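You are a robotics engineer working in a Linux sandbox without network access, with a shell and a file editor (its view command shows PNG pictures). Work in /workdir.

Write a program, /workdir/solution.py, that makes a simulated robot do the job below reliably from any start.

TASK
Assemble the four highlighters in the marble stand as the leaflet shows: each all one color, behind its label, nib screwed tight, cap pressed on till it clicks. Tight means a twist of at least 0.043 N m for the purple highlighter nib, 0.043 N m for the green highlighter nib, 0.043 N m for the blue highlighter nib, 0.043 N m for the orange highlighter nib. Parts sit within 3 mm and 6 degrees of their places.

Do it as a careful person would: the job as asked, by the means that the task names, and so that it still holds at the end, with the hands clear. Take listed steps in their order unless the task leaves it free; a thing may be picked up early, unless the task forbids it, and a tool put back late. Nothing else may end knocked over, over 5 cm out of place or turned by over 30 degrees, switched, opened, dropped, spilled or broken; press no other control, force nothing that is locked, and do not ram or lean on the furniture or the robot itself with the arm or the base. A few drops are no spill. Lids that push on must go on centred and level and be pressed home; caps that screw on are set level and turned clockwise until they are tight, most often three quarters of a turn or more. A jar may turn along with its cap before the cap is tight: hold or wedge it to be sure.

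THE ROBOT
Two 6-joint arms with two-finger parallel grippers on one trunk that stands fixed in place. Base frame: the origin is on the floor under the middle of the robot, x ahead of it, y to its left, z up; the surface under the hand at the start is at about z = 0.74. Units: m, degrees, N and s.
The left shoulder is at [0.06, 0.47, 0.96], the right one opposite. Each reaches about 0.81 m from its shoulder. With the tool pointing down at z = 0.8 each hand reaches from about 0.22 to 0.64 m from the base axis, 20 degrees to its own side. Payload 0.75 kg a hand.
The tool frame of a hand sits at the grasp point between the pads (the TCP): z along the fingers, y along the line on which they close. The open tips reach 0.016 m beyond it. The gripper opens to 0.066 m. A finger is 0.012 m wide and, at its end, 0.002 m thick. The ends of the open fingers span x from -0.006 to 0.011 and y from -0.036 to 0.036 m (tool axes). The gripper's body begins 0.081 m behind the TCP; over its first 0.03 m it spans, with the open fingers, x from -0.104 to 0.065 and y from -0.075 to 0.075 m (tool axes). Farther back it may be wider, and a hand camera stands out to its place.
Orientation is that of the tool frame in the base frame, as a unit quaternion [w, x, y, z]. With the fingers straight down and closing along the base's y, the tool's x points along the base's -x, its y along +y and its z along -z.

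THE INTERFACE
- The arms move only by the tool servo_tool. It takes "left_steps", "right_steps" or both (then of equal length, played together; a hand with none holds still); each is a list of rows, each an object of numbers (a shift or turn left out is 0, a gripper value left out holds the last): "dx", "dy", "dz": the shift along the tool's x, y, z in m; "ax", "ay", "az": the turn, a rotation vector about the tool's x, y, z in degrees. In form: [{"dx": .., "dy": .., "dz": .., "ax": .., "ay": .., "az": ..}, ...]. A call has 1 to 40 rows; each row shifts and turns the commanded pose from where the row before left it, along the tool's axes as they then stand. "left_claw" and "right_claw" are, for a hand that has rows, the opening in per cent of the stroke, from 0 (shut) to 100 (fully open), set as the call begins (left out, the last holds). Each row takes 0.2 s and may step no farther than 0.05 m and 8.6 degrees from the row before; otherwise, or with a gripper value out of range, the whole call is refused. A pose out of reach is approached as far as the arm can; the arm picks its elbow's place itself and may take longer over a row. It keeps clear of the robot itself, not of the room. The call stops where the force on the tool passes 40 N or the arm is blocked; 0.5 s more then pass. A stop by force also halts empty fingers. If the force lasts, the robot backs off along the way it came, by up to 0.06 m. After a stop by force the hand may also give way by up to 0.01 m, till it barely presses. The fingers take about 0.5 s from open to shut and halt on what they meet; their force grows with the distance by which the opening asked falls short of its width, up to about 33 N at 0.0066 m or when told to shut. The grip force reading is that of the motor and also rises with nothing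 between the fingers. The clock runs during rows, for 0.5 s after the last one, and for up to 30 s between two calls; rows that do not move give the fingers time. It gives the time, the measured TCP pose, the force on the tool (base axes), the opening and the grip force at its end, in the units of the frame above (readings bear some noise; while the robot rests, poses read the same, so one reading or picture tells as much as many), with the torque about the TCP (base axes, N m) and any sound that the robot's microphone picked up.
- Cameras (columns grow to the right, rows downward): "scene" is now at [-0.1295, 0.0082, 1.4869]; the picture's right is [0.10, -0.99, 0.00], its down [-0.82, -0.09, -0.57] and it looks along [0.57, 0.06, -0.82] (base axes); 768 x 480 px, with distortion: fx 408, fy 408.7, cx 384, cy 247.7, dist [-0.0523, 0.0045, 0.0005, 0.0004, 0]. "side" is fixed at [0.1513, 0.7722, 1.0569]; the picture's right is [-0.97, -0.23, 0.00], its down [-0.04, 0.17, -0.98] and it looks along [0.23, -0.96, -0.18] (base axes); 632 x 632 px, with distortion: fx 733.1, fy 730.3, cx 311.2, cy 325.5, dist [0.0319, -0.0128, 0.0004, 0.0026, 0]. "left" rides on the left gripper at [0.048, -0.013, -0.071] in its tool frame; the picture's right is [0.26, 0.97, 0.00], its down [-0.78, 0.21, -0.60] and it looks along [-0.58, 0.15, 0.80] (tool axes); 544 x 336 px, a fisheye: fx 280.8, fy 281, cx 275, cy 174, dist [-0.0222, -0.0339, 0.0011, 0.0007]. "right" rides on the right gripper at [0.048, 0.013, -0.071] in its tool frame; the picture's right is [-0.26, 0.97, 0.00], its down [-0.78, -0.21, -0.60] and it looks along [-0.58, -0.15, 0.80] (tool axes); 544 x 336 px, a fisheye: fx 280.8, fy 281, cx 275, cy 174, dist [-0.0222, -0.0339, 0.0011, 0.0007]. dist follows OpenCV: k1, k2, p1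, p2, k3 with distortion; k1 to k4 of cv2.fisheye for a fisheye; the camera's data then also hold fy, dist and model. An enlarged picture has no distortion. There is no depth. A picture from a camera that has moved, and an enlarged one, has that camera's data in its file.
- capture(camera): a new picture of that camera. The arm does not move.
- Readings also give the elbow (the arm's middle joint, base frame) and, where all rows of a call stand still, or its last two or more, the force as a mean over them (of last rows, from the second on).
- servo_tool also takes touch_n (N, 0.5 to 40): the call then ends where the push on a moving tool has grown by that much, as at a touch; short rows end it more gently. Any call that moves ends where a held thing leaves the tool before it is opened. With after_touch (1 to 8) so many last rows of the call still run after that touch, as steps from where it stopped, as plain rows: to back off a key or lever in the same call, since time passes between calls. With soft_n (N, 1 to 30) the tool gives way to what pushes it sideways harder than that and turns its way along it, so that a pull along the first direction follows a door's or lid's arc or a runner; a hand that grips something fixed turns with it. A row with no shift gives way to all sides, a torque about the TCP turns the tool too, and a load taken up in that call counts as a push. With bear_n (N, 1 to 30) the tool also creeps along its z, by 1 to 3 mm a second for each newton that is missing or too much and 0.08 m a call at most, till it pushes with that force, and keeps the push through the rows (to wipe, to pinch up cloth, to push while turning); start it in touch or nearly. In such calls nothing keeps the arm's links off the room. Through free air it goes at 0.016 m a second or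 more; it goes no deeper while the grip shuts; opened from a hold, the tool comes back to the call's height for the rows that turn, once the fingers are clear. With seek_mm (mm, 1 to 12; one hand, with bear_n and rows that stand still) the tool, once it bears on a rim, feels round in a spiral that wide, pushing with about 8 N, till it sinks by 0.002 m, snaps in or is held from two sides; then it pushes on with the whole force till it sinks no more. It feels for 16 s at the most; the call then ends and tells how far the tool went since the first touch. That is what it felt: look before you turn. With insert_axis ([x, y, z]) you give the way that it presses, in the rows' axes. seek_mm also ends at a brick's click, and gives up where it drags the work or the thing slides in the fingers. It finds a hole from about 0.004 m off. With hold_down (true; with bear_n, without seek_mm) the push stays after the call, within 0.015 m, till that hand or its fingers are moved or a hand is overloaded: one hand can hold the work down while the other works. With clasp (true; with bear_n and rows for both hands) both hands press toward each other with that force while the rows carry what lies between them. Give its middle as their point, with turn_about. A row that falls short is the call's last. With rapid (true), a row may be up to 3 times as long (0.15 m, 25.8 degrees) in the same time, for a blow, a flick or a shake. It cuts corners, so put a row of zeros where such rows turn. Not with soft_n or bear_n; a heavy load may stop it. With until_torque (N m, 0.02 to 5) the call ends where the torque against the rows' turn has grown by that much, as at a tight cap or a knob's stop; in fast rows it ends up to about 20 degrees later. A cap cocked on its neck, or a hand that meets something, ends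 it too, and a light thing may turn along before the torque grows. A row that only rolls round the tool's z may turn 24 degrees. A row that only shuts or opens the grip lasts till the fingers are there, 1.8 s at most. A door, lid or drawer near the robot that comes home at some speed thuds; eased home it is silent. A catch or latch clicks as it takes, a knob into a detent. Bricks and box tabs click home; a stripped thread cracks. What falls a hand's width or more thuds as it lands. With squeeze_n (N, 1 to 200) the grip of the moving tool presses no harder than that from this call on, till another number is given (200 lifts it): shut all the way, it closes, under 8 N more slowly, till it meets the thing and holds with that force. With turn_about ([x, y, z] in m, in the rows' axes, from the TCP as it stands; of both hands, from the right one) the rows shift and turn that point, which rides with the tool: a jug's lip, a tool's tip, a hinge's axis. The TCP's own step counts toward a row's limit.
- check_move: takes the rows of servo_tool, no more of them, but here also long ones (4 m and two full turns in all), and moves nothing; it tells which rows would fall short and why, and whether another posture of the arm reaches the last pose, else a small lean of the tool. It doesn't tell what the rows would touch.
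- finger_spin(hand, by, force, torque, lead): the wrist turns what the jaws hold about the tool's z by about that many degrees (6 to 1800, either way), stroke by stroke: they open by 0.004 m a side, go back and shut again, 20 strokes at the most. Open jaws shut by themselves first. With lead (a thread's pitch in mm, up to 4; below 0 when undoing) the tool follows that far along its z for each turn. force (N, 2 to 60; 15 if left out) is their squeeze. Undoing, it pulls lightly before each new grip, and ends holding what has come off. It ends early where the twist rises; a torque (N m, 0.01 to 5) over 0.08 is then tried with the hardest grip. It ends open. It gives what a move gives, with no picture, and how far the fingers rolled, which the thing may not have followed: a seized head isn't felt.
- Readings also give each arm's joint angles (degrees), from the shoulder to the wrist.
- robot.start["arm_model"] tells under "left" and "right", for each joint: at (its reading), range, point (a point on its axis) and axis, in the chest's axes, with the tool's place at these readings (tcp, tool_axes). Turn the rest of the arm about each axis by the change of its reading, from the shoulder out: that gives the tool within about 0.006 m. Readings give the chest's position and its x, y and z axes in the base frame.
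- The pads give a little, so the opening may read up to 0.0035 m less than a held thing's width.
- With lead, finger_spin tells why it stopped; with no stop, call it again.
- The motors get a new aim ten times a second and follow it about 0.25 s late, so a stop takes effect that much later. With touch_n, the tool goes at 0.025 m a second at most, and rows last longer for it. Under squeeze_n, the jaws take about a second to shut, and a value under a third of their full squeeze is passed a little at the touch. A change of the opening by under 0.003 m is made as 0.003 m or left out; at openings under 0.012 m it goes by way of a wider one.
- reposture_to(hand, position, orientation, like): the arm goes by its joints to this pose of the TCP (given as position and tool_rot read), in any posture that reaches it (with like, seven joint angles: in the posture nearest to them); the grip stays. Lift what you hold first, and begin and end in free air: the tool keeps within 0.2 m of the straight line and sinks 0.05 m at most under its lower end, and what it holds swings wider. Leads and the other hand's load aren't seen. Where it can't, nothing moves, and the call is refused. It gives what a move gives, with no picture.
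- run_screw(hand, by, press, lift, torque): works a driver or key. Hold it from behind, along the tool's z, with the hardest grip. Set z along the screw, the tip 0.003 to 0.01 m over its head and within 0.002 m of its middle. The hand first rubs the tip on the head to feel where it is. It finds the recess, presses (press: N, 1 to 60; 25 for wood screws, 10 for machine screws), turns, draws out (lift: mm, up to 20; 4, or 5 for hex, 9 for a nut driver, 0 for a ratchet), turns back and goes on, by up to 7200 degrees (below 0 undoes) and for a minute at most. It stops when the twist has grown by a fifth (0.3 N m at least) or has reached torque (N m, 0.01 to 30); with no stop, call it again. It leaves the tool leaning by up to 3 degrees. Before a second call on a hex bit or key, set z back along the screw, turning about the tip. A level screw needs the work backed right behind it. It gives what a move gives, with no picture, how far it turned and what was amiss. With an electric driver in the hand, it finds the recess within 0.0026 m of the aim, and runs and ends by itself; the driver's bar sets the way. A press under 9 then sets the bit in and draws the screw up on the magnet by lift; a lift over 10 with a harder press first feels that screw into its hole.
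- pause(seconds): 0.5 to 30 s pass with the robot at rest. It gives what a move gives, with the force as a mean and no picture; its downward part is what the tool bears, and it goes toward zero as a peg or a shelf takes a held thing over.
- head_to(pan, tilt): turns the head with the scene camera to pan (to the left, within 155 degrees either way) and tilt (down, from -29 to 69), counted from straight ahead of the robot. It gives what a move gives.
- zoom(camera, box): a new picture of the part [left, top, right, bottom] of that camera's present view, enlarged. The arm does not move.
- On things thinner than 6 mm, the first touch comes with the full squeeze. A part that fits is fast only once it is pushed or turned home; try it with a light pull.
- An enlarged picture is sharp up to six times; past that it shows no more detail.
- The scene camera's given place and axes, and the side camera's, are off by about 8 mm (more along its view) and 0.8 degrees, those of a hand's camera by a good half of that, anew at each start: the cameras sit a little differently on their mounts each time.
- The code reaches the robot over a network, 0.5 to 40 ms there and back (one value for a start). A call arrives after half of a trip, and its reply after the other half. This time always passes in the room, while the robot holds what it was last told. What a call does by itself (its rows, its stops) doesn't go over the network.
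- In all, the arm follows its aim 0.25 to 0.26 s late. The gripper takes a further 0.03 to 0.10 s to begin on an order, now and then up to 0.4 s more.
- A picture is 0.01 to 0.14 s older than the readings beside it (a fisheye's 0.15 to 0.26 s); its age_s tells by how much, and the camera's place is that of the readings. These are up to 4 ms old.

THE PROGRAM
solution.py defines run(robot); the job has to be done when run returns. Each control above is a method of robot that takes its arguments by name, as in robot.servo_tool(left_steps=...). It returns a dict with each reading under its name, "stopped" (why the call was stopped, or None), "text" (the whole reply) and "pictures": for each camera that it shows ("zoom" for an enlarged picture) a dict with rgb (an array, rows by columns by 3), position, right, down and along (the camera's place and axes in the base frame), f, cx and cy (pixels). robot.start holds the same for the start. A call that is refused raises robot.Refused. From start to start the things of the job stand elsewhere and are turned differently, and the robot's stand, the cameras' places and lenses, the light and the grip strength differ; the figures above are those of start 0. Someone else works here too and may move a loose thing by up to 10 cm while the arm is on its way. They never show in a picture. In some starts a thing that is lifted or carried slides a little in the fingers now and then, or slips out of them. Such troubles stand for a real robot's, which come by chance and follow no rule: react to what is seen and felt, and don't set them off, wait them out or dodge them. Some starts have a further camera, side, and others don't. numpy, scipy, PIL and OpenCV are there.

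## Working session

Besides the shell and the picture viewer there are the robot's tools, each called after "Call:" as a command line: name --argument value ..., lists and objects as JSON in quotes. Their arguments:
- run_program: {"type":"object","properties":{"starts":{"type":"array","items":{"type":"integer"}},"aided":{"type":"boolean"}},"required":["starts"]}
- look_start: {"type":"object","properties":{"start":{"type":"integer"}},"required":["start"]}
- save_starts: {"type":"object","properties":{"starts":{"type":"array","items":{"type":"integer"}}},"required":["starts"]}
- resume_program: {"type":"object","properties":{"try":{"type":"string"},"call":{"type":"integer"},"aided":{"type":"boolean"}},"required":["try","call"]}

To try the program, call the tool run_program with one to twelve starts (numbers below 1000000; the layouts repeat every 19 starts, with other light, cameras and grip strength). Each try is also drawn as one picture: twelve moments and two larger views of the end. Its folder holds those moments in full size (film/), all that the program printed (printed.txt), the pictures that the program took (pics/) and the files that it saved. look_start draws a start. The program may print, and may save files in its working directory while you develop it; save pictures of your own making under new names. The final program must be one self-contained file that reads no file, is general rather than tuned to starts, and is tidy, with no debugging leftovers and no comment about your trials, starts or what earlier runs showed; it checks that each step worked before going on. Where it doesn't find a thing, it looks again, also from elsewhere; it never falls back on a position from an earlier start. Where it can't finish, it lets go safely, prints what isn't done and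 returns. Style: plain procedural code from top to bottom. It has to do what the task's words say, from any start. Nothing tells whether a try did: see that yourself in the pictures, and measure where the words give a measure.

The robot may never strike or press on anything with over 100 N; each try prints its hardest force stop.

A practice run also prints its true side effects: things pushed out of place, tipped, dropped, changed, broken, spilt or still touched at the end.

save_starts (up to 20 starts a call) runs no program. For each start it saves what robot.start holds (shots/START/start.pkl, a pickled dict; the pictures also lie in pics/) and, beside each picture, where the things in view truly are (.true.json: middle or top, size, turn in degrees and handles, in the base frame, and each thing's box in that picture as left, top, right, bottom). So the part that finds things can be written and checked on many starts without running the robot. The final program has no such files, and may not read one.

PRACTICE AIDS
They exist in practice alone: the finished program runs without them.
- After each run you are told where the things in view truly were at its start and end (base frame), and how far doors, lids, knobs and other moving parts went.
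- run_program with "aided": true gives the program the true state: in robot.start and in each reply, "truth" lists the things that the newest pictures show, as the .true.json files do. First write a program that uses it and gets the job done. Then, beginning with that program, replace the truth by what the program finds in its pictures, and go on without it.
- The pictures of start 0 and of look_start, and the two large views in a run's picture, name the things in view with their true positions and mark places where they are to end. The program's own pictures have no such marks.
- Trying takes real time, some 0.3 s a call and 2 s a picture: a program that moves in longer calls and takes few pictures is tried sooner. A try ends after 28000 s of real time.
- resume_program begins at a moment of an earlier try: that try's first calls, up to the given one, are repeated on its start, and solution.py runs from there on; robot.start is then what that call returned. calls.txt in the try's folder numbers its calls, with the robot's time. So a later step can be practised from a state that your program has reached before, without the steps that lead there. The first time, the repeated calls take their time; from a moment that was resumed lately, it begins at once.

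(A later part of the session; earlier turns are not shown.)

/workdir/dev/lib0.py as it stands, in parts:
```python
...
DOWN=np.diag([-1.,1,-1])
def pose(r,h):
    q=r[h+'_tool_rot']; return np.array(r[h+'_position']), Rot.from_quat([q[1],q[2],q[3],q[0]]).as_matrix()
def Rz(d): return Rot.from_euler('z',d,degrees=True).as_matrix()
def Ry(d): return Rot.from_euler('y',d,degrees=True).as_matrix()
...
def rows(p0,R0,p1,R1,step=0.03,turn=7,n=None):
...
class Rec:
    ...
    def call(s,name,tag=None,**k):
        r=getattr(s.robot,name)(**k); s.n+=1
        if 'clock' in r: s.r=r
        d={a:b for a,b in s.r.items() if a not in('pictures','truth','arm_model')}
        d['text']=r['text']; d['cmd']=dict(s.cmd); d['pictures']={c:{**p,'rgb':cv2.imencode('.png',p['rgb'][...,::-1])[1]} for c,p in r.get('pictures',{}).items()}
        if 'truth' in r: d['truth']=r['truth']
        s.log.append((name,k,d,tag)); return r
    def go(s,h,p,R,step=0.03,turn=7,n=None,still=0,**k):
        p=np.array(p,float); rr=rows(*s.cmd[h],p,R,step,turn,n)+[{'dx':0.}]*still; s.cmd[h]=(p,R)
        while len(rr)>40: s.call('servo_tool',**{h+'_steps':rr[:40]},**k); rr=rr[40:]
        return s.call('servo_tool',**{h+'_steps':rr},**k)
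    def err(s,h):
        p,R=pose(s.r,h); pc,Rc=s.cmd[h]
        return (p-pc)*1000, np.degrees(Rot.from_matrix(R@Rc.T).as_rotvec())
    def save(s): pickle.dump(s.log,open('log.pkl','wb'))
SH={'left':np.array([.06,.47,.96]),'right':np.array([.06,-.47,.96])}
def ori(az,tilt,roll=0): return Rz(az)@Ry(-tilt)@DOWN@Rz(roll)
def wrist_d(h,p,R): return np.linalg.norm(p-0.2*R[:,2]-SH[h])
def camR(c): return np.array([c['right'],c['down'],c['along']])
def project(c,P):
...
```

```bash
cd /workdir; (grep -v '^ax' runs/005_start0/log.txt | awk 'NR%3==0'; grep '^ax' runs/005_start0/log.txt) | cut -c1-130; python3 - <<'E'
import cv2,numpy as np,glob,pickle
L=pickle.load(open('/workdir/runs/005_start0/log.pkl','rb'))
im=[cv2.imdecode(list(d['pictures'].values())[0]['rgb'],1) for n,k,d,t in L[1:] if t=='cal']
print(len(im))
im=[cv2.resize(i,(360,360),interpolation=cv2.INTER_AREA) for i in im[::4]]+[np.zeros((360,360,3),np.uint8)]*3
cv2.imwrite('/workdir/view/a.png',np.vstack([np.hstack(im[i:i+4]) for i in range(0,12,4)]))
E
```

```text
right 3 [ 0.3752 -0.1199  0.8937] 46 47 [-3.7948 -9.8827  2.8592] [-0.4989 -0.6172  5.4332] None
right 6 [ 0.363  -0.2208  0.9473] 26 44 [ 8.572  -8.2111 -1.8216] [-0.9652  0.3766  4.8075] None
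right 9 [ 0.3791 -0.1196  0.9058] 28 39 [ -3.3282 -10.4103   2.02  ] [-0.4189 -0.3866  4.8432] None
right 12 [ 0.3287 -0.1523  0.9259] -4 31 [ -2.0891 -11.5031  -3.8528] [-1.5471  0.3283  4.7575] None
right 15 [ 0.3302 -0.0996  0.9389] 12 33 [ -5.2061 -15.2634   2.7457] [-0.3993 -0.3442  4.9323] None
right 18 [ 0.37   -0.2297  0.907 ] 25 40 [ 5.259  -7.4196 -0.6157] [-1.0228  0.4308  4.9444] None
right 21 [ 0.3358 -0.1676  0.8803] 49 42 [  3.0792 -11.1815  -1.2843] [-0.7234  0.2121  4.8428] None
left 1 [ 0.4142 -0.0524  0.8804] -25 29 [0.4798 1.8078 5.9426] [-0.3707 -0.0067  0.2099] None
left 4 [0.4063 0.1227 0.8869] -27 54 [  0.0637 -22.6335  19.6093] [2.9622 3.9039 5.9384] None
left 7 [0.4365 0.1334 0.9039] -60 46 [  0.8046 -20.53     1.4028] [4.1657 5.5658 6.082 ] None
left 10 [0.3492 0.0524 0.9476] -1 30 [ 12.1765 -33.1387  -1.9486] [4.8367 4.9716 6.3006] None
left 13 [0.3801 0.1173 0.9124] -42 54 [  3.5436 -28.5527   5.0195] [4.4137 4.7319 6.3423] None
left 16 [0.4658 0.1399 0.8946] -77 39 [ -2.5817 -16.3692  14.808 ] [2.8552 3.9971 6.2649] None
left 19 [ 0.3544 -0.0244  0.9269] -21 39 [ 20.302  -28.8397 -10.292 ] [5.1329 4.8932 6.728 ] None
left 22 [0.3708 0.148  0.9444] -76 51 [  3.7562 -31.7923  11.01  ] [4.0387 4.9911 6.1642] None
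ax 0 1 [-7.8  2.2  2.6] [-0.59 -0.14  4.72] [-9.4 -1.7 -0.6]
ax 0 2 [-6.7  2.7  2.9] [-0.59 -0.14  4.72] [-9.1 -1.1 -1.1]
ax 0 3 [-5.1  2.9  3.4] [-0.59 -0.14  4.72] [-9.7 -1.8 -0.1]
ax 0 4 [-4.4  3.   3.4] [-0.59 -0.14  4.72] [-9.7 -2.1  0.3]
ax 0 5 [-3.8  3.4  3.2] [-0.59 -0.14  4.72] [-8.8 -1.2 -0.1]
ax 0 6 [-3.3  3.5  3.6] [-0.52 -0.16  4.86] [-8.4 -1.1  0.4]
ax 0 5 [-3.6  3.5  3.3] [-0.55  0.08  4.85] [-7.6 -0.9  0.4]
ax 0 4 [-3.8  3.6  3.1] [-0.5   0.21  4.83] [-4.5 -1.3  0.5]
ax 0 3 [-3.8  3.6  3.1] [-0.46  0.2   4.73] [-1.7 -0.6  1.5]
ax 0 2 [-3.8  3.6  3. ] [-0.46  0.2   4.73] [ 0.5 -0.3  1.3]
ax 0 1 [-3.9  3.6  2.8] [-0.46  0.2   4.73] [2.6 1.1 2.4]
ax 0 0 [-5.3  3.4  1. ] [-0.56  0.35  4.81] [4.3 0.4 2.9]
ax 0 -1 [-6.7  3.5 -1.3] [-0.58  0.63  4.76] [ 6.2 -0.1  1.4]
ax 0 -2 [-7.7  3.2 -2. ] [-0.58  0.63  4.76] [5.3 0.9 2. ]
ax 0 -3 [-8.7  3.1 -3.9] [-0.59  0.9   4.71] [ 5.9 -0.1  0.2]
ax 0 0 [-9.   3.1 -4.2] [-0.55  1.01  4.73] [-0.   0.6 -0.6]
ax 1 1 [-8.9  3.  -4.1] [-0.49  0.87  4.75] [-2.7 -1.7 -0.8]
ax 1 2 [-8.8  4.1 -3.9] [-0.55  0.89  4.61] [-2.8 -0.9 -0.9]
ax 1 3 [-8.7  4.8 -3.8] [-0.59  0.9   4.71] [-2.  -0.5 -1. ]
ax 1 4 [-8.6  5.7 -3.6] [-0.59  0.79  4.6 ] [-3.5 -1.5 -0.7]
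ax 1 5 [-8.9  7.2 -3.6] [-0.59  0.79  4.6 ] [-1.  -0.9 -0.4]
ax 1 6 [-8.9  7.7 -3.5] [-0.59  0.79  4.6 ] [ 1.2  0.3 -0.9]
ax 1 5 [-8.8  8.  -3.4] [-0.59  0.79  4.6 ] [-1.8  0.5 -0.4]
ax 1 4 [-8.7  8.3 -3.3] [-0.58  0.74  4.87] [-3.5  0.3 -1.4]
ax 1 3 [-8.6  7.3 -3.2] [-0.58  0.74  4.87] [-3.9  0.3  0.5]
ax 1 2 [-8.5  6.8 -3.1] [-0.58  0.74  4.87] [ 0.6  1.  -0.1]
ax 1 1 [-8.4  6.7 -3.1] [-0.48  0.71  4.91] [-0.6  0.8 -0.4]
ax 1 0 [-8.2  5.1 -2.8] [-0.48  0.71  4.91] [-2.   0.5 -0.3]
ax 1 -1 [-8.   4.8 -2.7] [-0.48  0.71  4.91] [ 0.1  0.4 -0.3]
ax 1 -2 [-8.1  3.1 -2.9] [-0.48  0.71  4.91] [-2.  -0.2 -0.6]
ax 1 -3 [-8.1  3.1 -2.8] [-0.48  0.71  4.91] [-1.5  1.  -1.1]
ax 1 0 [-8.   2.7 -2.7] [-0.44  0.69  4.81] [-3.8 -0.8  0.3]
ax 2 1 [-7.9  2.8 -2.6] [-0.44  0.69  4.81] [-3.1  0.4 -0.1]
ax 2 2 [-7.8  2.7 -2.5] [-0.44  0.69  4.81] [-1.4 -1.5 -2.4]
ax 2 3 [-8.2  2.8 -2.7] [-0.53  0.88  4.85] [-2.  -1.  -1.5]
ax 2 4 [-8.3  2.8 -2.8] [-0.59  0.9   4.71] [-0.6 -0.4 -2.2]
ax 2 5 [-8.5  2.8 -2.9] [-0.55  1.01  4.73] [-0.6 -1.5 -2.1]
ax 2 6 [-8.6  2.9 -3. ] [-0.55  1.12  4.84] [-0.3 -0.  -2.3]
ax 2 5 [-8.5  2.9 -2.8] [-0.55  1.12  4.84] [-1.2 -0.4 -2.4]
ax 2 4 [-8.5  3.  -2.6] [-0.55  1.12  4.84] [ 0.2 -0.1 -1.5]
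ax 2 3 [-8.4  3.1 -2.5] [-0.55  1.12  4.84] [ 0.1 -0.1 -0.8]
ax 2 2 [-8.3  2.9 -2.3] [-0.59  0.9   4.71] [0.6 0.7 0.3]
ax 2 1 [-8.   3.  -1.9] [-0.59  0.9   4.71] [1.7 0.4 0. ]
ax 2 0 [-7.8  3.1 -1.8] [-0.54  0.73  4.77] [-0.9 -0.8  0.2]
ax 2 -1 [-7.5  2.8 -1.5] [-0.48  0.59  4.8 ] [-1.2 -2.   0.9]
ax 2 -2 [-7.3  2.9 -1.4] [-0.48  0.59  4.8 ] [-1.2 -0.2  1.9]
ax 2 -3 [-6.6  3.3 -0.8] [-0.51  0.38  4.67] [ 1.4 -0.7  3. ]
ax 2 0 [-6.7  3.3 -0.9] [-0.51  0.38  4.67] [-1.2  0.9  0. ]
44
```

View /workdir/view/a.png

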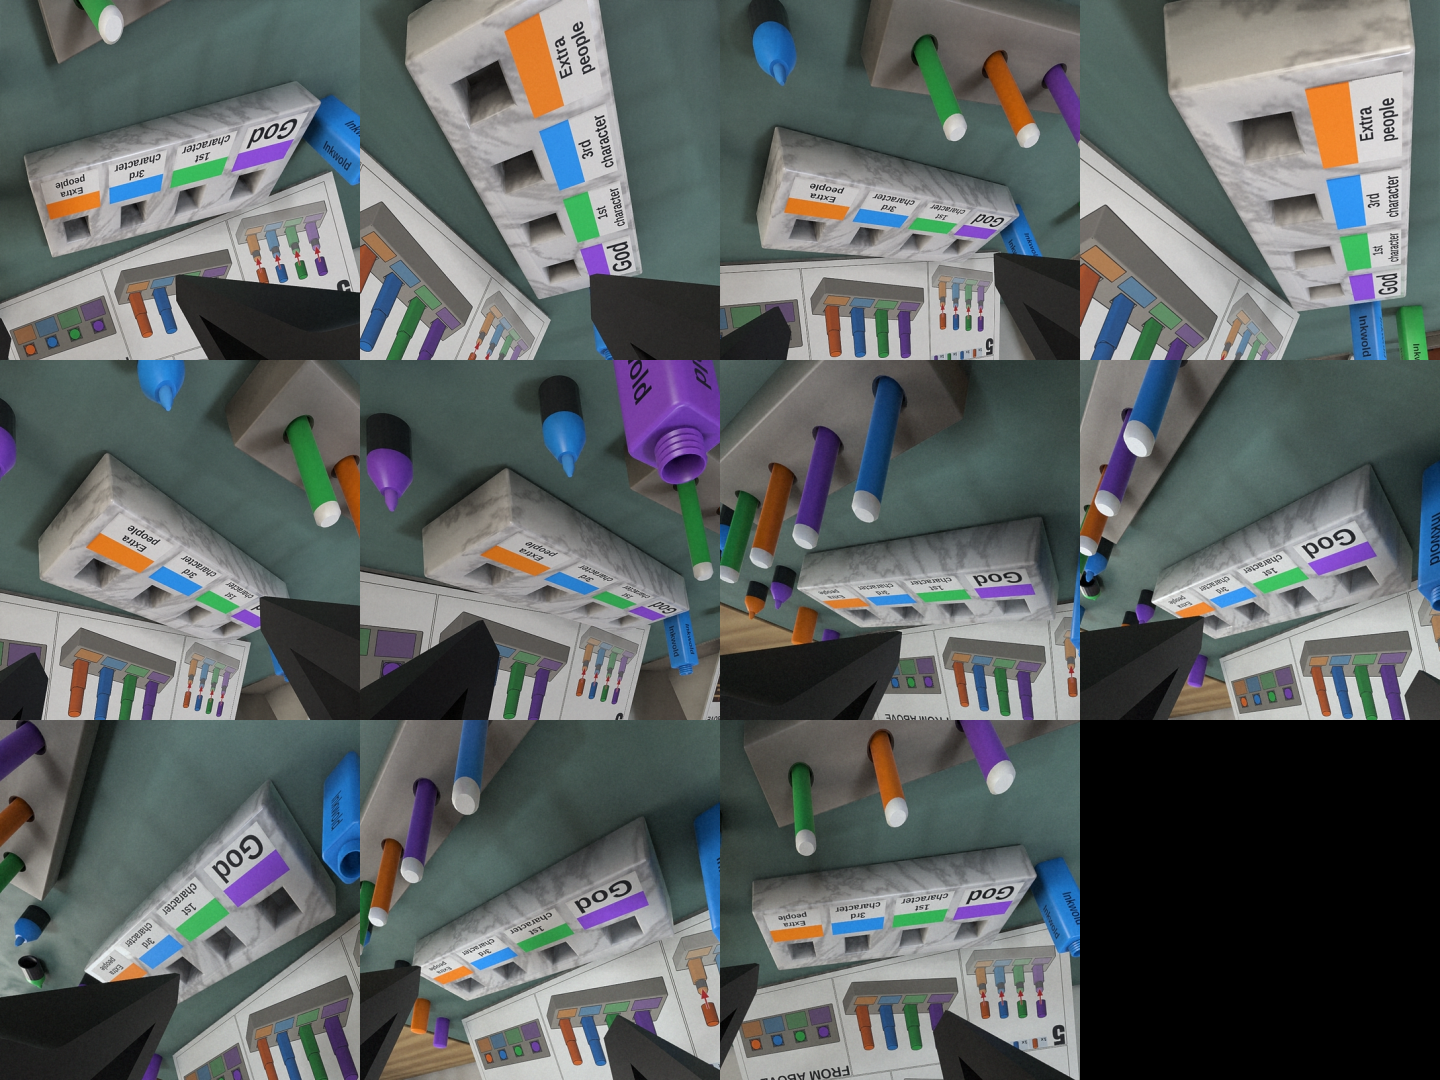

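```bash
cd /workdir; grep -v '^ax' runs/005_start0/log.txt | sed -n '1,3p;24,28p' | cut -c1-130; python3 - <<'E'
import cv2,numpy as np,glob,pickle
L=pickle.load(open('/workdir/runs/005_start0/log.pkl','rb'))
seen=set()
t0=0
for i,(n,k,d,t) in enumerate(L[1:]):
    for l in d['text'].split('\n'):
        key=l.split(':')[0]
        if key not in d and 'allow a turn' not in key and 'times; it' not in l: print(i+1,n,l[:300])
    if n=='servo_tool' and (i<6 or 140<i<152):
        h=[a for a in k][0]; print(i+1,h,len(k[h]),round(d['clock']-t0,2),d[h[:-6]+'_joint angles'])
    t0=d['clock']
E
```

```text
right 1 [ 0.4121 -0.1117  0.9327] 1 31 [ 0.9109 -2.1778  1.2879] [-0.1475  0.0601  0.029 ] None
right 2 [ 0.354  -0.1761  0.8948] 76 45 [1.3785 2.0292 3.5828] [ 0.5334 -0.5784 -0.1508] None
right 3 [ 0.3752 -0.1199  0.8937] 46 47 [-3.7948 -9.8827  2.8592] [-0.4989 -0.6172  5.4332] None
left 1 [ 0.4142 -0.0524  0.8804] -25 29 [0.4798 1.8078 5.9426] [-0.3707 -0.0067  0.2099] None
left 2 [0.3949 0.0446 0.9466] -15 29 [ -2.0855  -2.182  -14.1321] [0.9737 0.7375 0.0433] None
left 3 [0.4035 0.1448 0.8805] -46 52 [ -2.6614 -23.2714   7.3594] [4.2419 5.0195 6.3563] None
left 4 [0.4063 0.1227 0.8869] -27 54 [  0.0637 -22.6335  19.6093] [2.9622 3.9039 5.9384] None
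left 5 [0.3059 0.0546 0.8905] -53 43 [  8.5281 -28.7392  10.6056] [4.4195 4.4278 6.5171] None
1 left_steps 12 3.0 [11.8, -21.1, 0.0, 113.6, 0.8, 87.5, 11.7]
2 right_steps 8 2.1 [54.6, 19.9, 0.0, 92.8, -31.0, 52.4, 79.5]
4 right_steps 14 3.4 [31.3, 6.5, 0.0, 128.5, 74.2, 31.1, -102.2]
6 right_steps 7 1.6 [46.1, 9.0, 0.0, 126.6, 126.6, 4.1, -121.5]
143 right_steps 6 1.8 [43.4, -7.0, 0.0, 121.9, 1.5, 25.7, -2.9]
144 right_steps 9 2.3 [8.0, -18.5, 0.0, 110.8, 0.2, 87.0, 2.9]
145 left_steps 20 4.5 [61.0, 45.5, 0.0, 57.6, -20.9, 54.2, 60.2]
147 left_steps 6 1.8 [59.2, 26.6, 0.0, 81.2, -24.0, 54.7, 50.0]
149 left_steps 8 2.0 [47.9, 14.0, 0.0, 120.2, -86.8, 5.6, 92.5]
151 left_steps 5 1.6 [57.4, 17.6, 0.0, 112.2, -76.4, 28.6, 90.1]
```

```bash
cd /workdir; cat > dev/r1.py <<'E'
import pickle,sys
sys.path.insert(0,'dev')
from lib0 import *
L=pickle.load(open('runs/005_start0/log.pkl','rb'))
P=[(d,list(d['pictures'].values())[0]) for n,k,d,t in L[1:] if t=='cal']
HUE={'p':138,'g':63,'b':104,'o':13}
def bands(im):
    hsv=cv2.cvtColor(im,cv2.COLOR_BGR2HSV);out={}
    for c,h in HUE.items():
        m=((abs(hsv[...,0].astype(int)-h)<12)&(hsv[...,1]>110)&(hsv[...,2]>110)).astype(np.uint8)
        out[c]=[k for k in cv2.findContours(m,0,1)[0] if cv2.contourArea(k)>200]
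    return out
d,c=P[0];im=cv2.imdecode(c['rgb'],1)
for k,v in bands(im).items():
    for q in v: print(k,cv2.contourArea(q),cv2.approxPolyDP(q,4,True).reshape(-1,2).tolist())
print(c['f'])
# scene zoom
import json
c=json.load(open('runs/003_start0/pics/013_zoom.json'));im=cv2.imread('runs/003_start0/pics/013_zoom.png');c={k:np.array(v) for k,v in c.items()}
C=np.array([.507,-.034,.776]);R=Rz(-101)
u,v=np.meshgrid(np.arange(-750,750)/6000,-np.arange(-330,330)/6000)
X=C+np.stack([u,v,0*u],-1).reshape(-1,3)@R.T
m=project(c,X).reshape(*u.shape,2).astype(np.float32)
o=cv2.remap(im,m[...,0],m[...,1],cv2.INTER_CUBIC)
for x in range(30,1500,60): cv2.line(o,(x,0),(x,10),(0,0,255))
cv2.imwrite('view/a.png',o)
E
python3 dev/r1.py
```

```text
p 1880.5 [[442, 211], [361, 232], [350, 258], [426, 239]]
g 1831.5 [[343, 238], [263, 258], [258, 283], [333, 263]]
g 848.0 [[120, 0], [147, 43], [153, 16], [168, 4]]
b 1003.5 [[234, 437], [232, 445], [251, 499], [259, 503], [266, 497], [261, 495], [265, 494], [256, 468], [246, 468], [256, 465], [248, 437]]
b 219.0 [[424, 401], [423, 408], [417, 405], [426, 426], [433, 421]]
b 1854.5 [[245, 263], [165, 284], [166, 307], [241, 288]]
b 6392.5 [[500, 144], [485, 151], [478, 168], [488, 198], [474, 222], [534, 280], [543, 276], [543, 174]]
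o 492.0 [[46, 492], [22, 501], [28, 518], [52, 510]]
o 1008.5 [[197, 444], [214, 504], [223, 509], [229, 503], [220, 475], [211, 473], [220, 471], [211, 443]]
o 226.5 [[224, 427], [202, 429], [192, 439], [217, 437]]
o 212.0 [[391, 406], [393, 426], [403, 427], [399, 407]]
o 1857.0 [[149, 289], [70, 309], [75, 330], [150, 312]]
398.8
```

View /workdir/view/a.png

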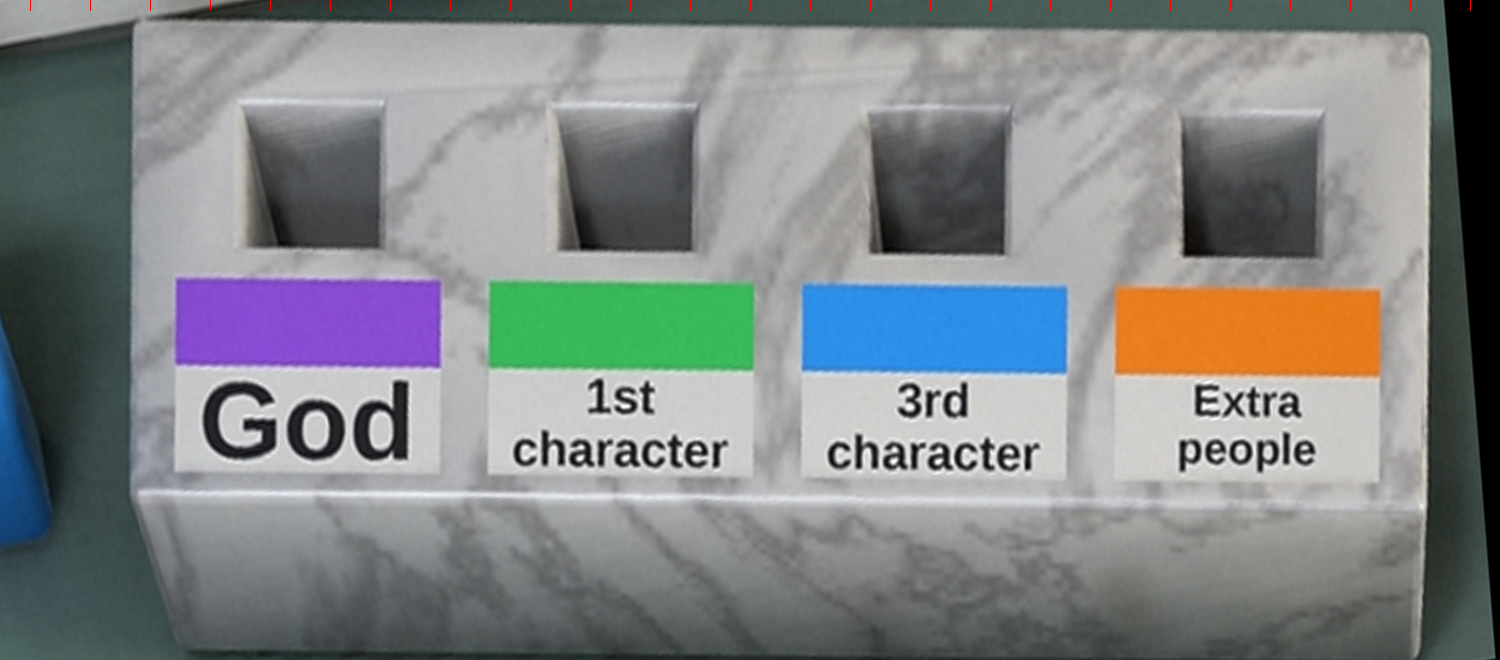

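```bash
cd /workdir; cat > dev/cal1.py <<'E'
import pickle,sys
sys.path.insert(0,'dev')
from lib0 import *
from scipy.optimize import least_squares
from scipy.ndimage import map_coordinates, gaussian_filter1d
HUE={'p':272,'g':130,'b':208,'o':26}
def colorness(rgb,c):
    hsv=cv2.cvtColor(rgb.astype(np.float32)/255,cv2.COLOR_RGB2HSV)
    dh=abs((hsv[...,0]-HUE[c]+180)%360-180)
    return np.clip((30-dh)/12,0,1)*np.clip((hsv[...,1]-.25)/.25,0,1)*np.clip(hsv[...,2]/.15-.5,0,1)
def samp(im,p):
    return cv2.remap(im,p[...,0].astype(np.float32),p[...,1].astype(np.float32),cv2.INTER_LINEAR,borderMode=cv2.BORDER_REPLICATE)
def search(rgb,F,u,n,reach):
    s=np.arange(-reach-4,reach+4.01,.5)
    p=u[:,None]+n[:,None]*s[None,:,None]
    f=samp(F,p); c=samp(rgb,p)
    g=-gaussian_filter1d(f,2,axis=1,order=1)*5
    G=np.linalg.norm(gaussian_filter1d(c,1.5,axis=1,order=1),axis=2)
    g[:,:8]=-1;g[:,-8:]=-1
    i=np.argmax(g*(1-.3*(s/reach)**2),1); r=np.arange(len(u)); w=g[r,i]
    win=i[:,None]+np.arange(-3,4); j=win[r,np.argmax(G[r[:,None],win],1)]
    a,b,cc=G[r,j-1],G[r,j],G[r,j+1]
    off=s[j]+.5*np.clip(.5*(a-cc)/np.minimum(a-2*b+cc,-1e-9),-1,1)
    po=u+n*(off+3)[:,None]; out=samp(rgb,po[None])[0]
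    ok=(w>.4)&(out.min(1)>70)&(u.min(1)>4)&(u.max(1)<rgb.shape[0]-5)
    return off,ok
def model(k,pitch=.052,w=.044,y0=-.003,y1=-.0174):
    x=(k-1.5)*pitch; P=[];N=[]
    for t in np.linspace(-.45,.45,16):
        P+=[[x+t*w,y0,0],[x+t*w,y1,0]];N+=[[0,1,0],[0,-1,0]]
    for t in np.linspace(-.4,.4,7):
        P+=[[x-w/2,(y0+y1)/2+t*(y0-y1),0],[x+w/2,(y0+y1)/2+t*(y0-y1),0]];N+=[[-1,0,0],[1,0,0]]
    return np.array(P),np.array(N,float)
def proj(c,R,t,P):
    Q=P@R.T+t; return Q[:,:2]/Q[:,2:]*c['f']+[c['cx'],c['cy']]
def fit(c,C,Rs):
    rgb=np.ascontiguousarray(cv2.imdecode(c['rgb'],1)[...,::-1]); F={k:colorness(rgb,k) for k in 'pgbo'}; rgb=rgb.astype(np.float32)
    R=camR(c)@Rs; t=camR(c)@(C-c['position'])
    M=[model(k) for k in range(4)]
    # coarse: rotation offset by correlation
    best=None
    Pin=[np.array([[(k-1.5)*.052+a,b,0] for a in np.linspace(-.018,.018,5) for b in(-.007,-.014)]) for k in range(4)]
    Pout=[np.array([[(k-1.5)*.052+a,b,0] for a in np.linspace(-.018,.018,5) for b in(.002,-.023)]+[[(k-1.5)*.052+a,-.01,0] for a in(-.026,.026)]) for k in range(4)]
    D=np.stack(np.meshgrid(np.arange(-90,91,3),np.arange(-90,91,3)),-1).reshape(-1,2)
    sc=0
    for k,cn in enumerate('pgbo'):
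        sc=sc+samp(F[cn],proj(c,R,t,Pin[k])[None]+D[:,None]).mean(1)-.5*samp(F[cn],proj(c,R,t,Pout[k])[None]+D[:,None]).mean(1)
    d=D[np.argmax(sc)]; t=t+np.array([d[0],d[1],0])/c['f']*t[2]
    for reach in(14,14,10,6,4,3,3):
        A=[]
        for k,cn in enumerate('pgbo'):
            P,N=M[k]; u=proj(c,R,t,P); T=np.cross([0,0,1],N); tg=proj(c,R,t,P+T*1e-4)-u
            n=np.stack([tg[:,1],-tg[:,0]],1); n/=np.linalg.norm(n,axis=1,keepdims=True); n*=np.sign(((proj(c,R,t,P+N*1e-4)-u)*n).sum(1))[:,None]
            off,ok=search(rgb,F[cn],u,n,reach); A.append((P[ok],(u+n*off[:,None])[ok],n[ok],np.full(ok.sum(),k),np.nonzero(ok)[0]))
        P,U,n,K,I=[np.concatenate(a) for a in zip(*A)]
        f=lambda x:np.r_[((proj(c,Rot.from_rotvec(x[:3]).as_matrix()@R,t+x[3:],P)-U)*n).sum(1),x[:3]*reach*2]
        r=least_squares(f,np.zeros(6),loss='soft_l1',f_scale=reach/10,x_scale=[1,1,1,.2,.2,.2])
        R=Rot.from_rotvec(r.x[:3]).as_matrix()@R;t=t+r.x[3:]
    return R,t,np.median(abs(r.fun)),(K,I,U,n)
if __name__=='__main__':
    run=sys.argv[1]
    L=pickle.load(open(f'runs/{run}/log.pkl','rb'))
    st=[t for t in L[0][2]['truth'] if 'stand' in t['name']][0]; C=np.array(st['centre'])+[0,0,.018]; Rs=Rz(st['yaw'])
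    out=[]
    for n,k,d,tag in L[1:]:
        if not tag: continue
        c=d['pictures']['zoom']; h=k['camera']; R,t,res,obs=fit(c,C,Rs)
        Rc=Rs@R.T; pc=C-Rc@t
        out.append(dict(h=h,tag=tag,d={a:b for a,b in d.items() if a!='pictures'},c={a:b for a,b in c.items() if a!='rgb'},Rc=Rc,pc=pc,res=res,obs=obs,R=R,t=t))
        if tag=='cal' and len(out)%2: print(h,len(obs[0]),round(res,2),((pc-c['position'])*1e3).round(1),np.degrees(Rot.from_matrix(Rc@camR(c)).as_rotvec()).round(2),d[h+'_joint angles'])
    pickle.dump((out,L[0][2]['arm_model']),open(f'runs/{run}/cal.pkl','wb'))
E
python3 dev/cal1.py 005_start0
```

```text
right 184 0.03 [-6.7 -3.5  0.2] [-0.37  0.05  2.22] [54.6, 19.9, 0.0, 92.8, -31.0, 52.4, 79.5]
right 180 0.03 [ 1.4 -8.6 -0. ] [-1.72 -1.92  1.61] [46.1, 9.0, 0.0, 126.6, 126.6, 4.1, -121.5]
right 173 0.03 [ 3.8 -5.6  2.5] [ 0.08 -1.73  1.7 ] [31.2, 13.5, 0.0, 100.5, 16.1, 35.5, -42.8]
right 182 0.05 [-5.4 -3.2  0.3] [-0.36 -0.17  2.3 ] [65.9, 17.8, 0.0, 100.5, -39.1, 49.4, 86.4]
right 184 0.05 [-2.4 -3.9  0.5] [-0.22 -1.09  1.99] [52.4, 9.3, 0.0, 118.2, -39.1, 20.0, 61.2]
right 182 0.05 [-4.1 -3.7  1.1] [ 0.2  -0.29  2.47] [62.4, 30.3, 0.0, 77.0, -22.4, 59.7, 63.4]
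right 184 0.04 [ 6.7 -5.7  0.4] [-0.   -2.32  0.78] [19.6, 20.0, 0.0, 109.0, 63.4, 43.2, -108.5]
right 184 0.05 [-5.2 -3.4  0.2] [-0.23 -0.41  2.26] [63.7, 7.4, 0.0, 110.5, -35.1, 44.3, 77.9]
right 172 0.04 [ 0.9 -4.2  1.3] [-0.07 -1.6   1.76] [43.2, 10.7, 0.0, 119.2, -9.3, 14.6, 9.8]
right 184 0.04 [ 5.8 -4.8  0.4] [ 0.47 -2.64  0.92] [21.8, 10.5, 0.0, 113.1, 54.9, 51.5, -91.8]
right 176 0.04 [ 2.3 -6.4  0.8] [-1.12 -1.99  0.95] [42.7, 3.3, 0.0, 136.0, 92.2, 7.2, -100.3]
left 182 0.05 [-2.7 -2.7 -1.3] [ 2.05 -1.75 -2.74] [61.0, 45.5, 0.0, 57.6, -20.9, 54.2, 60.2]
left 178 0.05 [-2.7 -1.8 -1.8] [ 2.36 -2.28 -2.46] [47.9, 14.0, 0.0, 120.2, -86.8, 5.6, 92.5]
left 183 0.05 [-3.  -0.2 -2.1] [ 1.79 -2.24 -2.96] [64.0, 17.6, 0.0, 106.1, -25.3, 23.1, 47.3]
left 172 0.04 [-4.6 -0.6 -1.8] [ 1.72 -1.96 -3.11] [39.1, 17.9, 0.0, 106.1, 32.8, 21.2, -43.6]
left 183 0.04 [-1.6 -3.  -1.3] [ 1.83 -0.92 -2.51] [66.2, 56.9, 0.0, 25.9, -25.0, 94.4, 70.0]
left 162 0.04 [-4.4  0.3 -0.4] [ 1.44 -1.63 -3.02] [36.2, 33.6, 0.0, 69.0, 13.9, 56.3, -29.7]
left 184 0.05 [-3.1 -1.9 -2.1] [ 2.23 -2.18 -2.36] [55.3, 12.8, 0.0, 115.9, -69.2, 15.3, 77.9]
left 184 0.06 [-4.2 -0.2 -2.3] [ 1.78 -2.04 -3.06] [47.6, 20.2, 0.0, 101.8, 10.2, 21.7, -19.5]
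left 184 0.04 [-2.  -3.1 -0.5] [ 1.72 -1.09 -2.94] [50.2, 44.8, 0.0, 52.3, -10.8, 71.4, 45.4]
left 182 0.05 [-2.8 -1.7 -1.9] [ 2.1  -1.53 -2.6 ] [67.7, 44.3, 0.0, 55.1, -30.6, 65.7, 48.3]
left 184 0.05 [-3.9 -0.1 -1.7] [ 2.15 -1.86 -2.75] [49.1, 9.9, 0.0, 107.4, -6.6, 23.2, -3.1]
```

```bash
cd /workdir; cat > dev/cal2.py <<'E'
import pickle,sys
sys.path.insert(0,'dev')
from lib0 import *
from scipy.optimize import least_squares
out,am=pickle.load(open(f'runs/{sys.argv[1]}/cal.pkl','rb'))
J=[0,1,3,4,5,6]
def chain(m,q):
    R=np.eye(3);t=np.zeros(3);A=[];P=[]
    for i in J:
        a=np.array(m['axis'][i]);p=np.array(m['point'][i])
        A.append(R@a);P.append(R@p+t+[0,0,.96])
        Ri=Rot.from_rotvec(a*np.radians(q[i]-m['at'][i])).as_matrix()
        t=t+R@(p-Ri@p);R=R@Ri
    return np.array(A),np.array(P),R@np.array(m['tcp'])+t+[0,0,.96]
for o in out:
    h=o['h'];A,P,tcp=chain(am[h],o['d'][h+'_joint angles']);o['A']=A;o['P']=P
    p,R=pose(o['d'],h);o['p']=p;o['Rt']=R
    ms=[(.8,(P[1]+P[2])/2,1),(.7,(P[2]+P[4])/2,2),(.9,p-.12*R[:,2]-.015*R[:,0],5)]
    o['tau']=np.array([sum(A[j]@np.cross(c-P[j],[0,0,-9.81*m]) for m,c,l in ms if l>=j) for j in range(6)])
def pred(o,x,mode):
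    dq=x[:6].copy()
    if 'c' in mode: dq=dq+x[12:18]*o['tau']
    if 's' in mode: dq=dq+x[18:24]*np.tanh(o['tau']/.05)
    if 'g' in mode: dq=dq+x[24:30]*np.radians(np.array(o['d'][o['h']+'_joint angles'])[J])
    p=o['c']['position'].copy();R=camR(o['c']).T
    p=p+o['Rt']@x[6:9];R=Rot.from_rotvec(o['Rt']@x[9:12]).as_matrix()@R
    for j in range(5,-1,-1):
        Q=Rot.from_rotvec(o['A'][j]*dq[j]).as_matrix();p=o['P'][j]+Q@(p-o['P'][j]);R=Q@R
    return p,R
def res(X,mode,S):
    r=[];G=Rz(np.degrees(X[62]));C=np.array([.507,-.034,.776])
    for o in S:
        p,R=pred(o,X[:30] if o['h']=='left' else X[30:60],mode)
        r.append(np.r_[(G@(o['pc']-C)+C+[X[60],X[61],0]-p)*1e3,np.degrees(Rot.from_matrix(G@o['Rc']@R.T).as_rotvec())*4])
    return np.array(r)
S=[o for o in out if o['tag']=='cal']
for mode in('','c','s','cs','csg'):
    r=least_squares(lambda X:np.r_[res(X,mode,S).ravel(),X*5,X[60:62]*1000,X[62]*100],np.zeros(63),loss='soft_l1')
    e=res(r.x,mode,S);e[:,3:]/=4
    print('mode',mode,e.std(0).round(2),abs(e).max(0).round(2),r.x[60:])
    for X in(r.x[:30],r.x[30:60]): print('  dq',np.degrees(X[:6]).round(2),'m',(X[6:9]*1e3).round(1),np.degrees(X[9:12]).round(2),'c',np.degrees(X[12:18]).round(2),'s',np.degrees(X[18:24]).round(2),'g',X[24:30].round(3))
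    if mode=='cs': keep=r.x
S2=[o for o in out if o['tag']=='step']
if S2:
    e=res(keep,'cs',S2);e[:,3:]/=4;print(e[::3].round(2))
E
python3 dev/cal2.py 005_start0
```

```text
mode  [0.35 0.33 0.54 0.1  0.11 0.14] [0.77 0.99 1.25 0.29 0.31 0.79] [0.0015 0.0019 0.0061]
  dq [ 0.08 -0.03  0.   -1.24  0.32 -1.02] m [ 2.1 -4.8  0.4] [-0.19 -0.21  1.53] c [-0. -0. -0. -0. -0. -0.] s [ 0.  0.  0. -0. -0.  0.] g [ 0.  0.  0.  0. -0.  0.]
  dq [-0.01  0.17 -0.37  0.57 -0.83 -2.54] m [ 2.6 -3.9 -2.5] [-0.09 -0.23 -0.39] c [-0.  0.  0.  0.  0. -0.] s [-0. -0. -0.  0. -0.  0.] g [ 0. -0. -0. -0. -0.  0.]
mode c [0.38 0.33 0.5  0.1  0.1  0.14] [0.86 0.83 1.43 0.31 0.28 0.79] [0.0012 0.0008 0.0052]
  dq [ 0.16  0.17  0.42 -1.2   0.31 -1.2 ] m [ 1.7 -5.1  0.3] [-0.22 -0.22  1.36] c [ 0.   -0.01 -0.15 -0.02  0.17 -1.96] s [ 0. -0.  0.  0. -0.  0.] g [ 0.  0. -0.  0. -0. -0.]
  dq [-0.05 -0.18 -0.44  0.55 -0.86 -2.18] m [ 2.9 -4.3 -2.5] [-0.1  -0.27 -0.7 ] c [ 0.    0.04  0.07  0.17  0.06 -3.21] s [ 0. -0. -0.  0. -0.  0.] g [-0.  0. -0. -0. -0. -0.]
mode s [0.37 0.32 0.54 0.09 0.09 0.13] [0.85 0.82 1.24 0.26 0.29 0.77] [0.0014 0.0018 0.006 ]
  dq [ 0.11 -0.02  0.01 -1.25  0.4  -0.8 ] m [ 2.  -4.6  0.3] [-0.18 -0.2   1.73] c [-0. -0.  0.  0. -0. -0.] s [-0.   -0.02  0.01 -0.01 -0.12 -0.13] g [ 0. -0. -0. -0. -0.  0.]
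  dq [ 0.    0.09 -0.16  0.57 -0.85 -2.18] m [ 2.4 -4.2 -2.6] [-0.1  -0.31 -0.72] c [-0. -0. -0.  0.  0.  0.] s [ 0.    0.09 -0.16  0.08  0.04 -0.21] g [-0. -0.  0.  0. -0. -0.]
mode cs [0.38 0.32 0.5  0.1  0.09 0.13] [0.88 0.83 1.43 0.31 0.27 0.76] [0.0012 0.0009 0.0052]
  dq [ 0.17  0.08  0.17 -1.21  0.37 -1.01] m [ 1.7 -4.9  0.3] [-0.22 -0.23  1.53] c [-0.   -0.01 -0.12 -0.18  0.45  0.11] s [-0.    0.08  0.17  0.05 -0.17 -0.13] g [ 0.  0. -0.  0.  0. -0.]
  dq [-0.05 -0.09 -0.21  0.55 -0.86 -2.07] m [ 2.9 -4.4 -2.5] [-0.1  -0.27 -0.81] c [ 0.    0.04  0.07 -0.06  0.03  0.38] s [ 0.   -0.09 -0.21  0.07  0.01 -0.22] g [-0.  0. -0.  0.  0.  0.]
mode csg [0.37 0.29 0.48 0.09 0.09 0.09] [0.88 0.99 1.22 0.31 0.28 0.36] [0.0008 0.0003 0.0044]
  dq [ 0.31  0.24 -0.23 -1.2   0.45 -0.97] m [ 1.8 -4.8  0.2] [-0.25 -0.2   1.55] c [ 0.   -0.08  0.04 -0.28  0.23  0.06] s [-0.    0.24 -0.23  0.05 -0.09 -0.13] g [-0.001  0.007  0.002 -0.001 -0.002 -0.001]
  dq [-0.39 -0.04  0.19  0.57 -0.75 -1.93] m [ 2.3 -4.2 -2. ] [-0.1  -0.26 -0.93] c [ 0.   -0.02  0.01 -0.06 -0.23  0.13] s [ 0.   -0.04  0.19 -0.1   0.04 -0.2 ] g [ 0.007  0.005 -0.003 -0.002 -0.002  0.002]
[[-0.03 -0.15  0.64  0.09 -0.03  0.04]
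 [ 0.   -0.01  0.39  0.09 -0.07  0.05]
 [ 0.4   0.33  0.61  0.27 -0.22  0.03]
 [-0.26  0.03  0.32  0.09 -0.11  0.05]
 [ 0.41  0.26  0.86  0.16 -0.11  0.02]
 [ 0.25  0.14  0.63  0.07 -0.07  0.01]
 [-0.12 -0.08  0.65  0.08 -0.12  0.  ]
 [ 0.32 -0.06  0.48  0.07 -0.14  0.01]
 [-0.97  0.76  0.39  0.07 -0.12  0.02]
 [-0.42  0.75  0.32  0.05 -0.13  0.06]
 [ 0.03  0.12  0.57  0.07 -0.11  0.02]
 [-0.06  0.22  0.72  0.08 -0.05 -0.01]
 [ 0.18  0.24  0.48  0.1  -0.11  0.04]
 [ 0.31  0.29  0.55  0.08 -0.08  0.03]
 [ 0.06 -0.04  0.44  0.08 -0.06  0.05]
 [-0.06  0.04  0.49  0.1  -0.1   0.02]]
```

```bash
cd /workdir; cat >> dev/lib0.py <<'E'
SG={'left':np.array([-1,1,1,-1,1,-1.]),'right':np.ones(6)}
UP=np.array([.05955,0,.3]);FORE=.3;HAND=.1997
def fk(h,q):
    R=Rz(q[0])@Ry(q[1]); e=SH[h]+R@UP; R=R@Ry(q[2]); w=e+R[:,2]*FORE; R=R@Rz(q[3])@Ry(q[4])@Rz(q[5])
    return w+R[:,2]*HAND,R,e
def ik(h,p,R):
    w=p-HAND*R[:,2]-SH[h]; q0=np.degrees(np.arctan2(w[1],w[0])); d=np.linalg.norm(w); u=np.linalg.norm(UP); b=np.degrees(np.arctan2(UP[0],UP[2]))
    bend=np.degrees(np.arccos(np.clip((d*d-u*u-FORE**2)/(2*u*FORE),-1,1)))
    a=np.degrees(np.arctan2(np.hypot(w[0],w[1]),w[2])-np.arctan2(FORE*np.sin(np.radians(bend)),u+FORE*np.cos(np.radians(bend))))
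    q1=a-b;q2=bend+b; M=(Rz(q0)@Ry(q1+q2)).T@R
    return np.r_[q0,q1,q2,np.degrees([np.arctan2(M[1,2],M[0,2]),np.arccos(np.clip(M[2,2],-1,1)),np.arctan2(M[2,1],-M[2,0])])]
def joints(r,h):
    from scipy.optimize import least_squares
    q=np.array(r[h+'_joint angles'])[[0,1,3,4,5,6]]*SG[h]; p,R=pose(r,h); e=np.array(r[h+'_elbow'])
    def f(x):
        a,b,c=fk(h,x); return np.r_[(a-p)/1e-4,(c-e)/1e-4,np.degrees(Rot.from_matrix(b@R.T).as_rotvec())/.05,(x-q)/.04]
    return least_squares(f,q,max_nfev=4).x
def play(s,h,qs,**k):
    rr=[]
    for q in qs:
        p,R,_=fk(h,q); rr+=rows(*s.cmd[h],p,R,n=1); s.cmd[h]=(p,R)
    return s.call('servo_tool',**{h+'_steps':rr},**k)
E
cat dev/lib0.py > solution.py; cat >> solution.py <<'E'
def run(robot):
    s=Rec(robot); rng=np.random.default_rng(1)
    h='right'
    s.go('left',[0.3,0.42,1.05],DOWN)
    R=ori(35,40); P=np.array([.50,-.06,.90]); s.go(h,P,R,still=2); q0=ik(h,P,R); s.p('q0',q0,wrist_d(h,P,R),joints(s.r,h)-q0)
    for d in [2,2,1.5,1,.5,0,-.5,-1,-1.5,-2,-2,-1,0,1,2,0]:
        play(s,h,[q0+d]); s.p('all',d,(joints(s.r,h)-q0).round(2),s.r['right_contact_force'],s.r['right_moment'])
    for i in range(4):
        s.call('pause',seconds=3); s.p('pause',(joints(s.r,h)-q0).round(2))
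    for name,amp in [('A',[2,-1.6,1.3,-1,.8,-.6,.5,-.4,.3,-.2,0]),('B',[2,2,-1.5,-1.5,1.1,1.1,-.8,-.8,.6,.6,-.4,-.4,.2,.2,0]),('C',[1.5,-1.5,1.3,-1.3,1.1,-1.1,.9,-.9,.8,-.8,.7,-.7,.6,-.6,.5,-.5,.4,-.4,.3,-.3,0])]:
        for i in range(5):
            q=q0+rng.uniform(-2,2,6); play(s,h,[q]); a=joints(s.r,h)-q
            play(s,h,[q+d*np.array([1,1,-1,1,1,1]) for d in amp]); s.p(name,a.round(2),(joints(s.r,h)-q).round(2),s.err(h)[0].round(1))
    for P2 in ([.55,0,.9],[.57,.02,.9],[.58,.03,.9],[.6,.05,.9]):
        r=s.call('check_move',right_steps=rows(*s.cmd[h],np.array(P2),R,n=1)); s.p(wrist_d(h,np.array(P2),R),r['text'])
    s.save()
E
```

```text
(no output)
```

Call:
run_program --starts '[0,1]'

```text
start 0: the program ran to its end; ended at 98 s after 56 calls; force stops 0; side effects: none; picture: runs/006_start0/film.png
truly, at the start (base frame, m): marble desk stand middle [0.507, -0.034, 0.758], turned -101.0 degrees; purple highlighter barrel middle [0.335, -0.151, 0.783], turned 5.0 degrees; purple ink cartridge middle [0.384, 0.018, 0.782], turned -90.0 degrees; green highlighter barrel middle [0.506, 0.211, 0.783], turned -115.0 degrees; green ink cartridge middle [0.384, -0.066, 0.782], turned -90.0 degrees; blue highlighter barrel middle [0.524, 0.107, 0.783], turned 180.0 degrees; blue ink cartridge middle [0.385, 0.06, 0.782], turned -90.0 degrees; orange highlighter barrel middle [0.346, 0.162, 0.783], turned -140.0 degrees; orange ink cartridge middle [0.384, -0.024, 0.782], turned -90.0 degrees; purple highlighter nib middle [0.457, -0.187, 0.761], turned -85.0 degrees; purple barrel cap middle [0.581, -0.304, 0.764], turned -99.0 degrees; green highlighter nib middle [0.407, -0.22, 0.749], turned -67.0 degrees; green barrel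 cap middle [0.302, -0.271, 0.764], turned -105.0 degrees; blue highlighter nib middle [0.397, -0.135, 0.761], turned -108.0 degrees; blue barrel cap middle [0.404, -0.304, 0.764], turned -53.0 degrees; orange highlighter nib middle [0.461, -0.257, 0.761], turned -91.0 degrees
truly, at the end (base frame, m): marble desk stand middle [0.507, -0.034, 0.758], turned -101.0 degrees; purple highlighter barrel middle [0.335, -0.151, 0.783], turned 5.0 degrees; purple ink cartridge middle [0.384, 0.018, 0.782], turned -90.0 degrees; green highlighter barrel middle [0.506, 0.211, 0.783], turned -115.0 degrees; green ink cartridge middle [0.384, -0.066, 0.782], turned -90.0 degrees; blue highlighter barrel middle [0.524, 0.107, 0.783], turned 180.0 degrees; blue ink cartridge middle [0.385, 0.06, 0.782], turned -90.0 degrees; orange highlighter barrel middle [0.346, 0.162, 0.783], turned -140.0 degrees; orange ink cartridge middle [0.384, -0.024, 0.782], turned -90.0 degrees; purple highlighter nib middle [0.457, -0.187, 0.761], turned -85.0 degrees; purple barrel cap middle [0.581, -0.304, 0.764], turned -99.0 degrees; green highlighter nib middle [0.407, -0.22, 0.749], turned -67.0 degrees; green barrel cap middle [0.302, -0.271, 0.764], turned -105.0 degrees; blue highlighter nib middle [0.397, -0.135, 0.761], turned -108.0 degrees; blue barrel cap middle [0.404, -0.304, 0.764], turned -53.0 degrees; orange highlighter nib middle [0.461, -0.257, 0.761], turned -91.0 degrees

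start 1: the program ran to its end; ended at 98 s after 56 calls; force stops 0; side effects: none; picture: runs/006_start1/film.png
truly, at the start (base frame, m): marble desk stand middle [0.436, 0.108, 0.758], turned -110.0 degrees; purple highlighter barrel middle [0.331, 0.223, 0.783], turned -101.0 degrees; purple ink cartridge middle [0.311, 0.061, 0.782], turned -99.0 degrees; green highlighter barrel middle [0.407, 0.321, 0.783], turned 90.0 degrees; green ink cartridge middle [0.298, -0.022, 0.782], turned -99.0 degrees; blue highlighter barrel middle [0.583, 0.34, 0.783], turned -178.0 degrees; blue ink cartridge middle [0.318, 0.102, 0.782], turned -99.0 degrees; orange highlighter barrel middle [0.302, 0.305, 0.783], turned 62.0 degrees; orange ink cartridge middle [0.305, 0.019, 0.782], turned -99.0 degrees; purple highlighter nib middle [0.374, -0.071, 0.761], turned -100.0 degrees; purple barrel cap middle [0.473, -0.145, 0.764], turned -97.0 degrees; green highlighter nib middle [0.468, -0.046, 0.749], turned 126.0 degrees; green barrel cap middle [0.328, -0.19, 0.764], turned -75.0 degrees; blue highlighter nib middle [0.464, -0.095, 0.761], turned -103.0 degrees; blue barrel cap middle [0.3, -0.139, 0.764], turned -114.0 degrees; orange highlighter nib middle [0.328, -0.074, 0.761], turned -73.0 degrees
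truly, at the end (base frame, m): marble desk stand middle [0.436, 0.108, 0.758], turned -110.0 degrees; purple highlighter barrel middle [0.331, 0.223, 0.783], turned -101.0 degrees; purple ink cartridge middle [0.311, 0.061, 0.782], turned -99.0 degrees; green highlighter barrel middle [0.407, 0.321, 0.783], turned 90.0 degrees; green ink cartridge middle [0.298, -0.022, 0.782], turned -99.0 degrees; blue highlighter barrel middle [0.583, 0.34, 0.783], turned -178.0 degrees; blue ink cartridge middle [0.318, 0.102, 0.782], turned -99.0 degrees; orange highlighter barrel middle [0.302, 0.305, 0.783], turned 62.0 degrees; orange ink cartridge middle [0.305, 0.019, 0.782], turned -99.0 degrees; purple highlighter nib middle [0.374, -0.071, 0.761], turned -100.0 degrees; purple barrel cap middle [0.473, -0.145, 0.764], turned -97.0 degrees; green highlighter nib middle [0.468, -0.046, 0.749], turned 126.0 degrees; green barrel cap middle [0.328, -0.19, 0.764], turned -75.0 degrees; blue highlighter nib middle [0.464, -0.095, 0.761], turned -103.0 degrees; blue barrel cap middle [0.3, -0.139, 0.764], turned -114.0 degrees; orange highlighter nib middle [0.328, -0.074, 0.761], turned -73.0 degrees
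```

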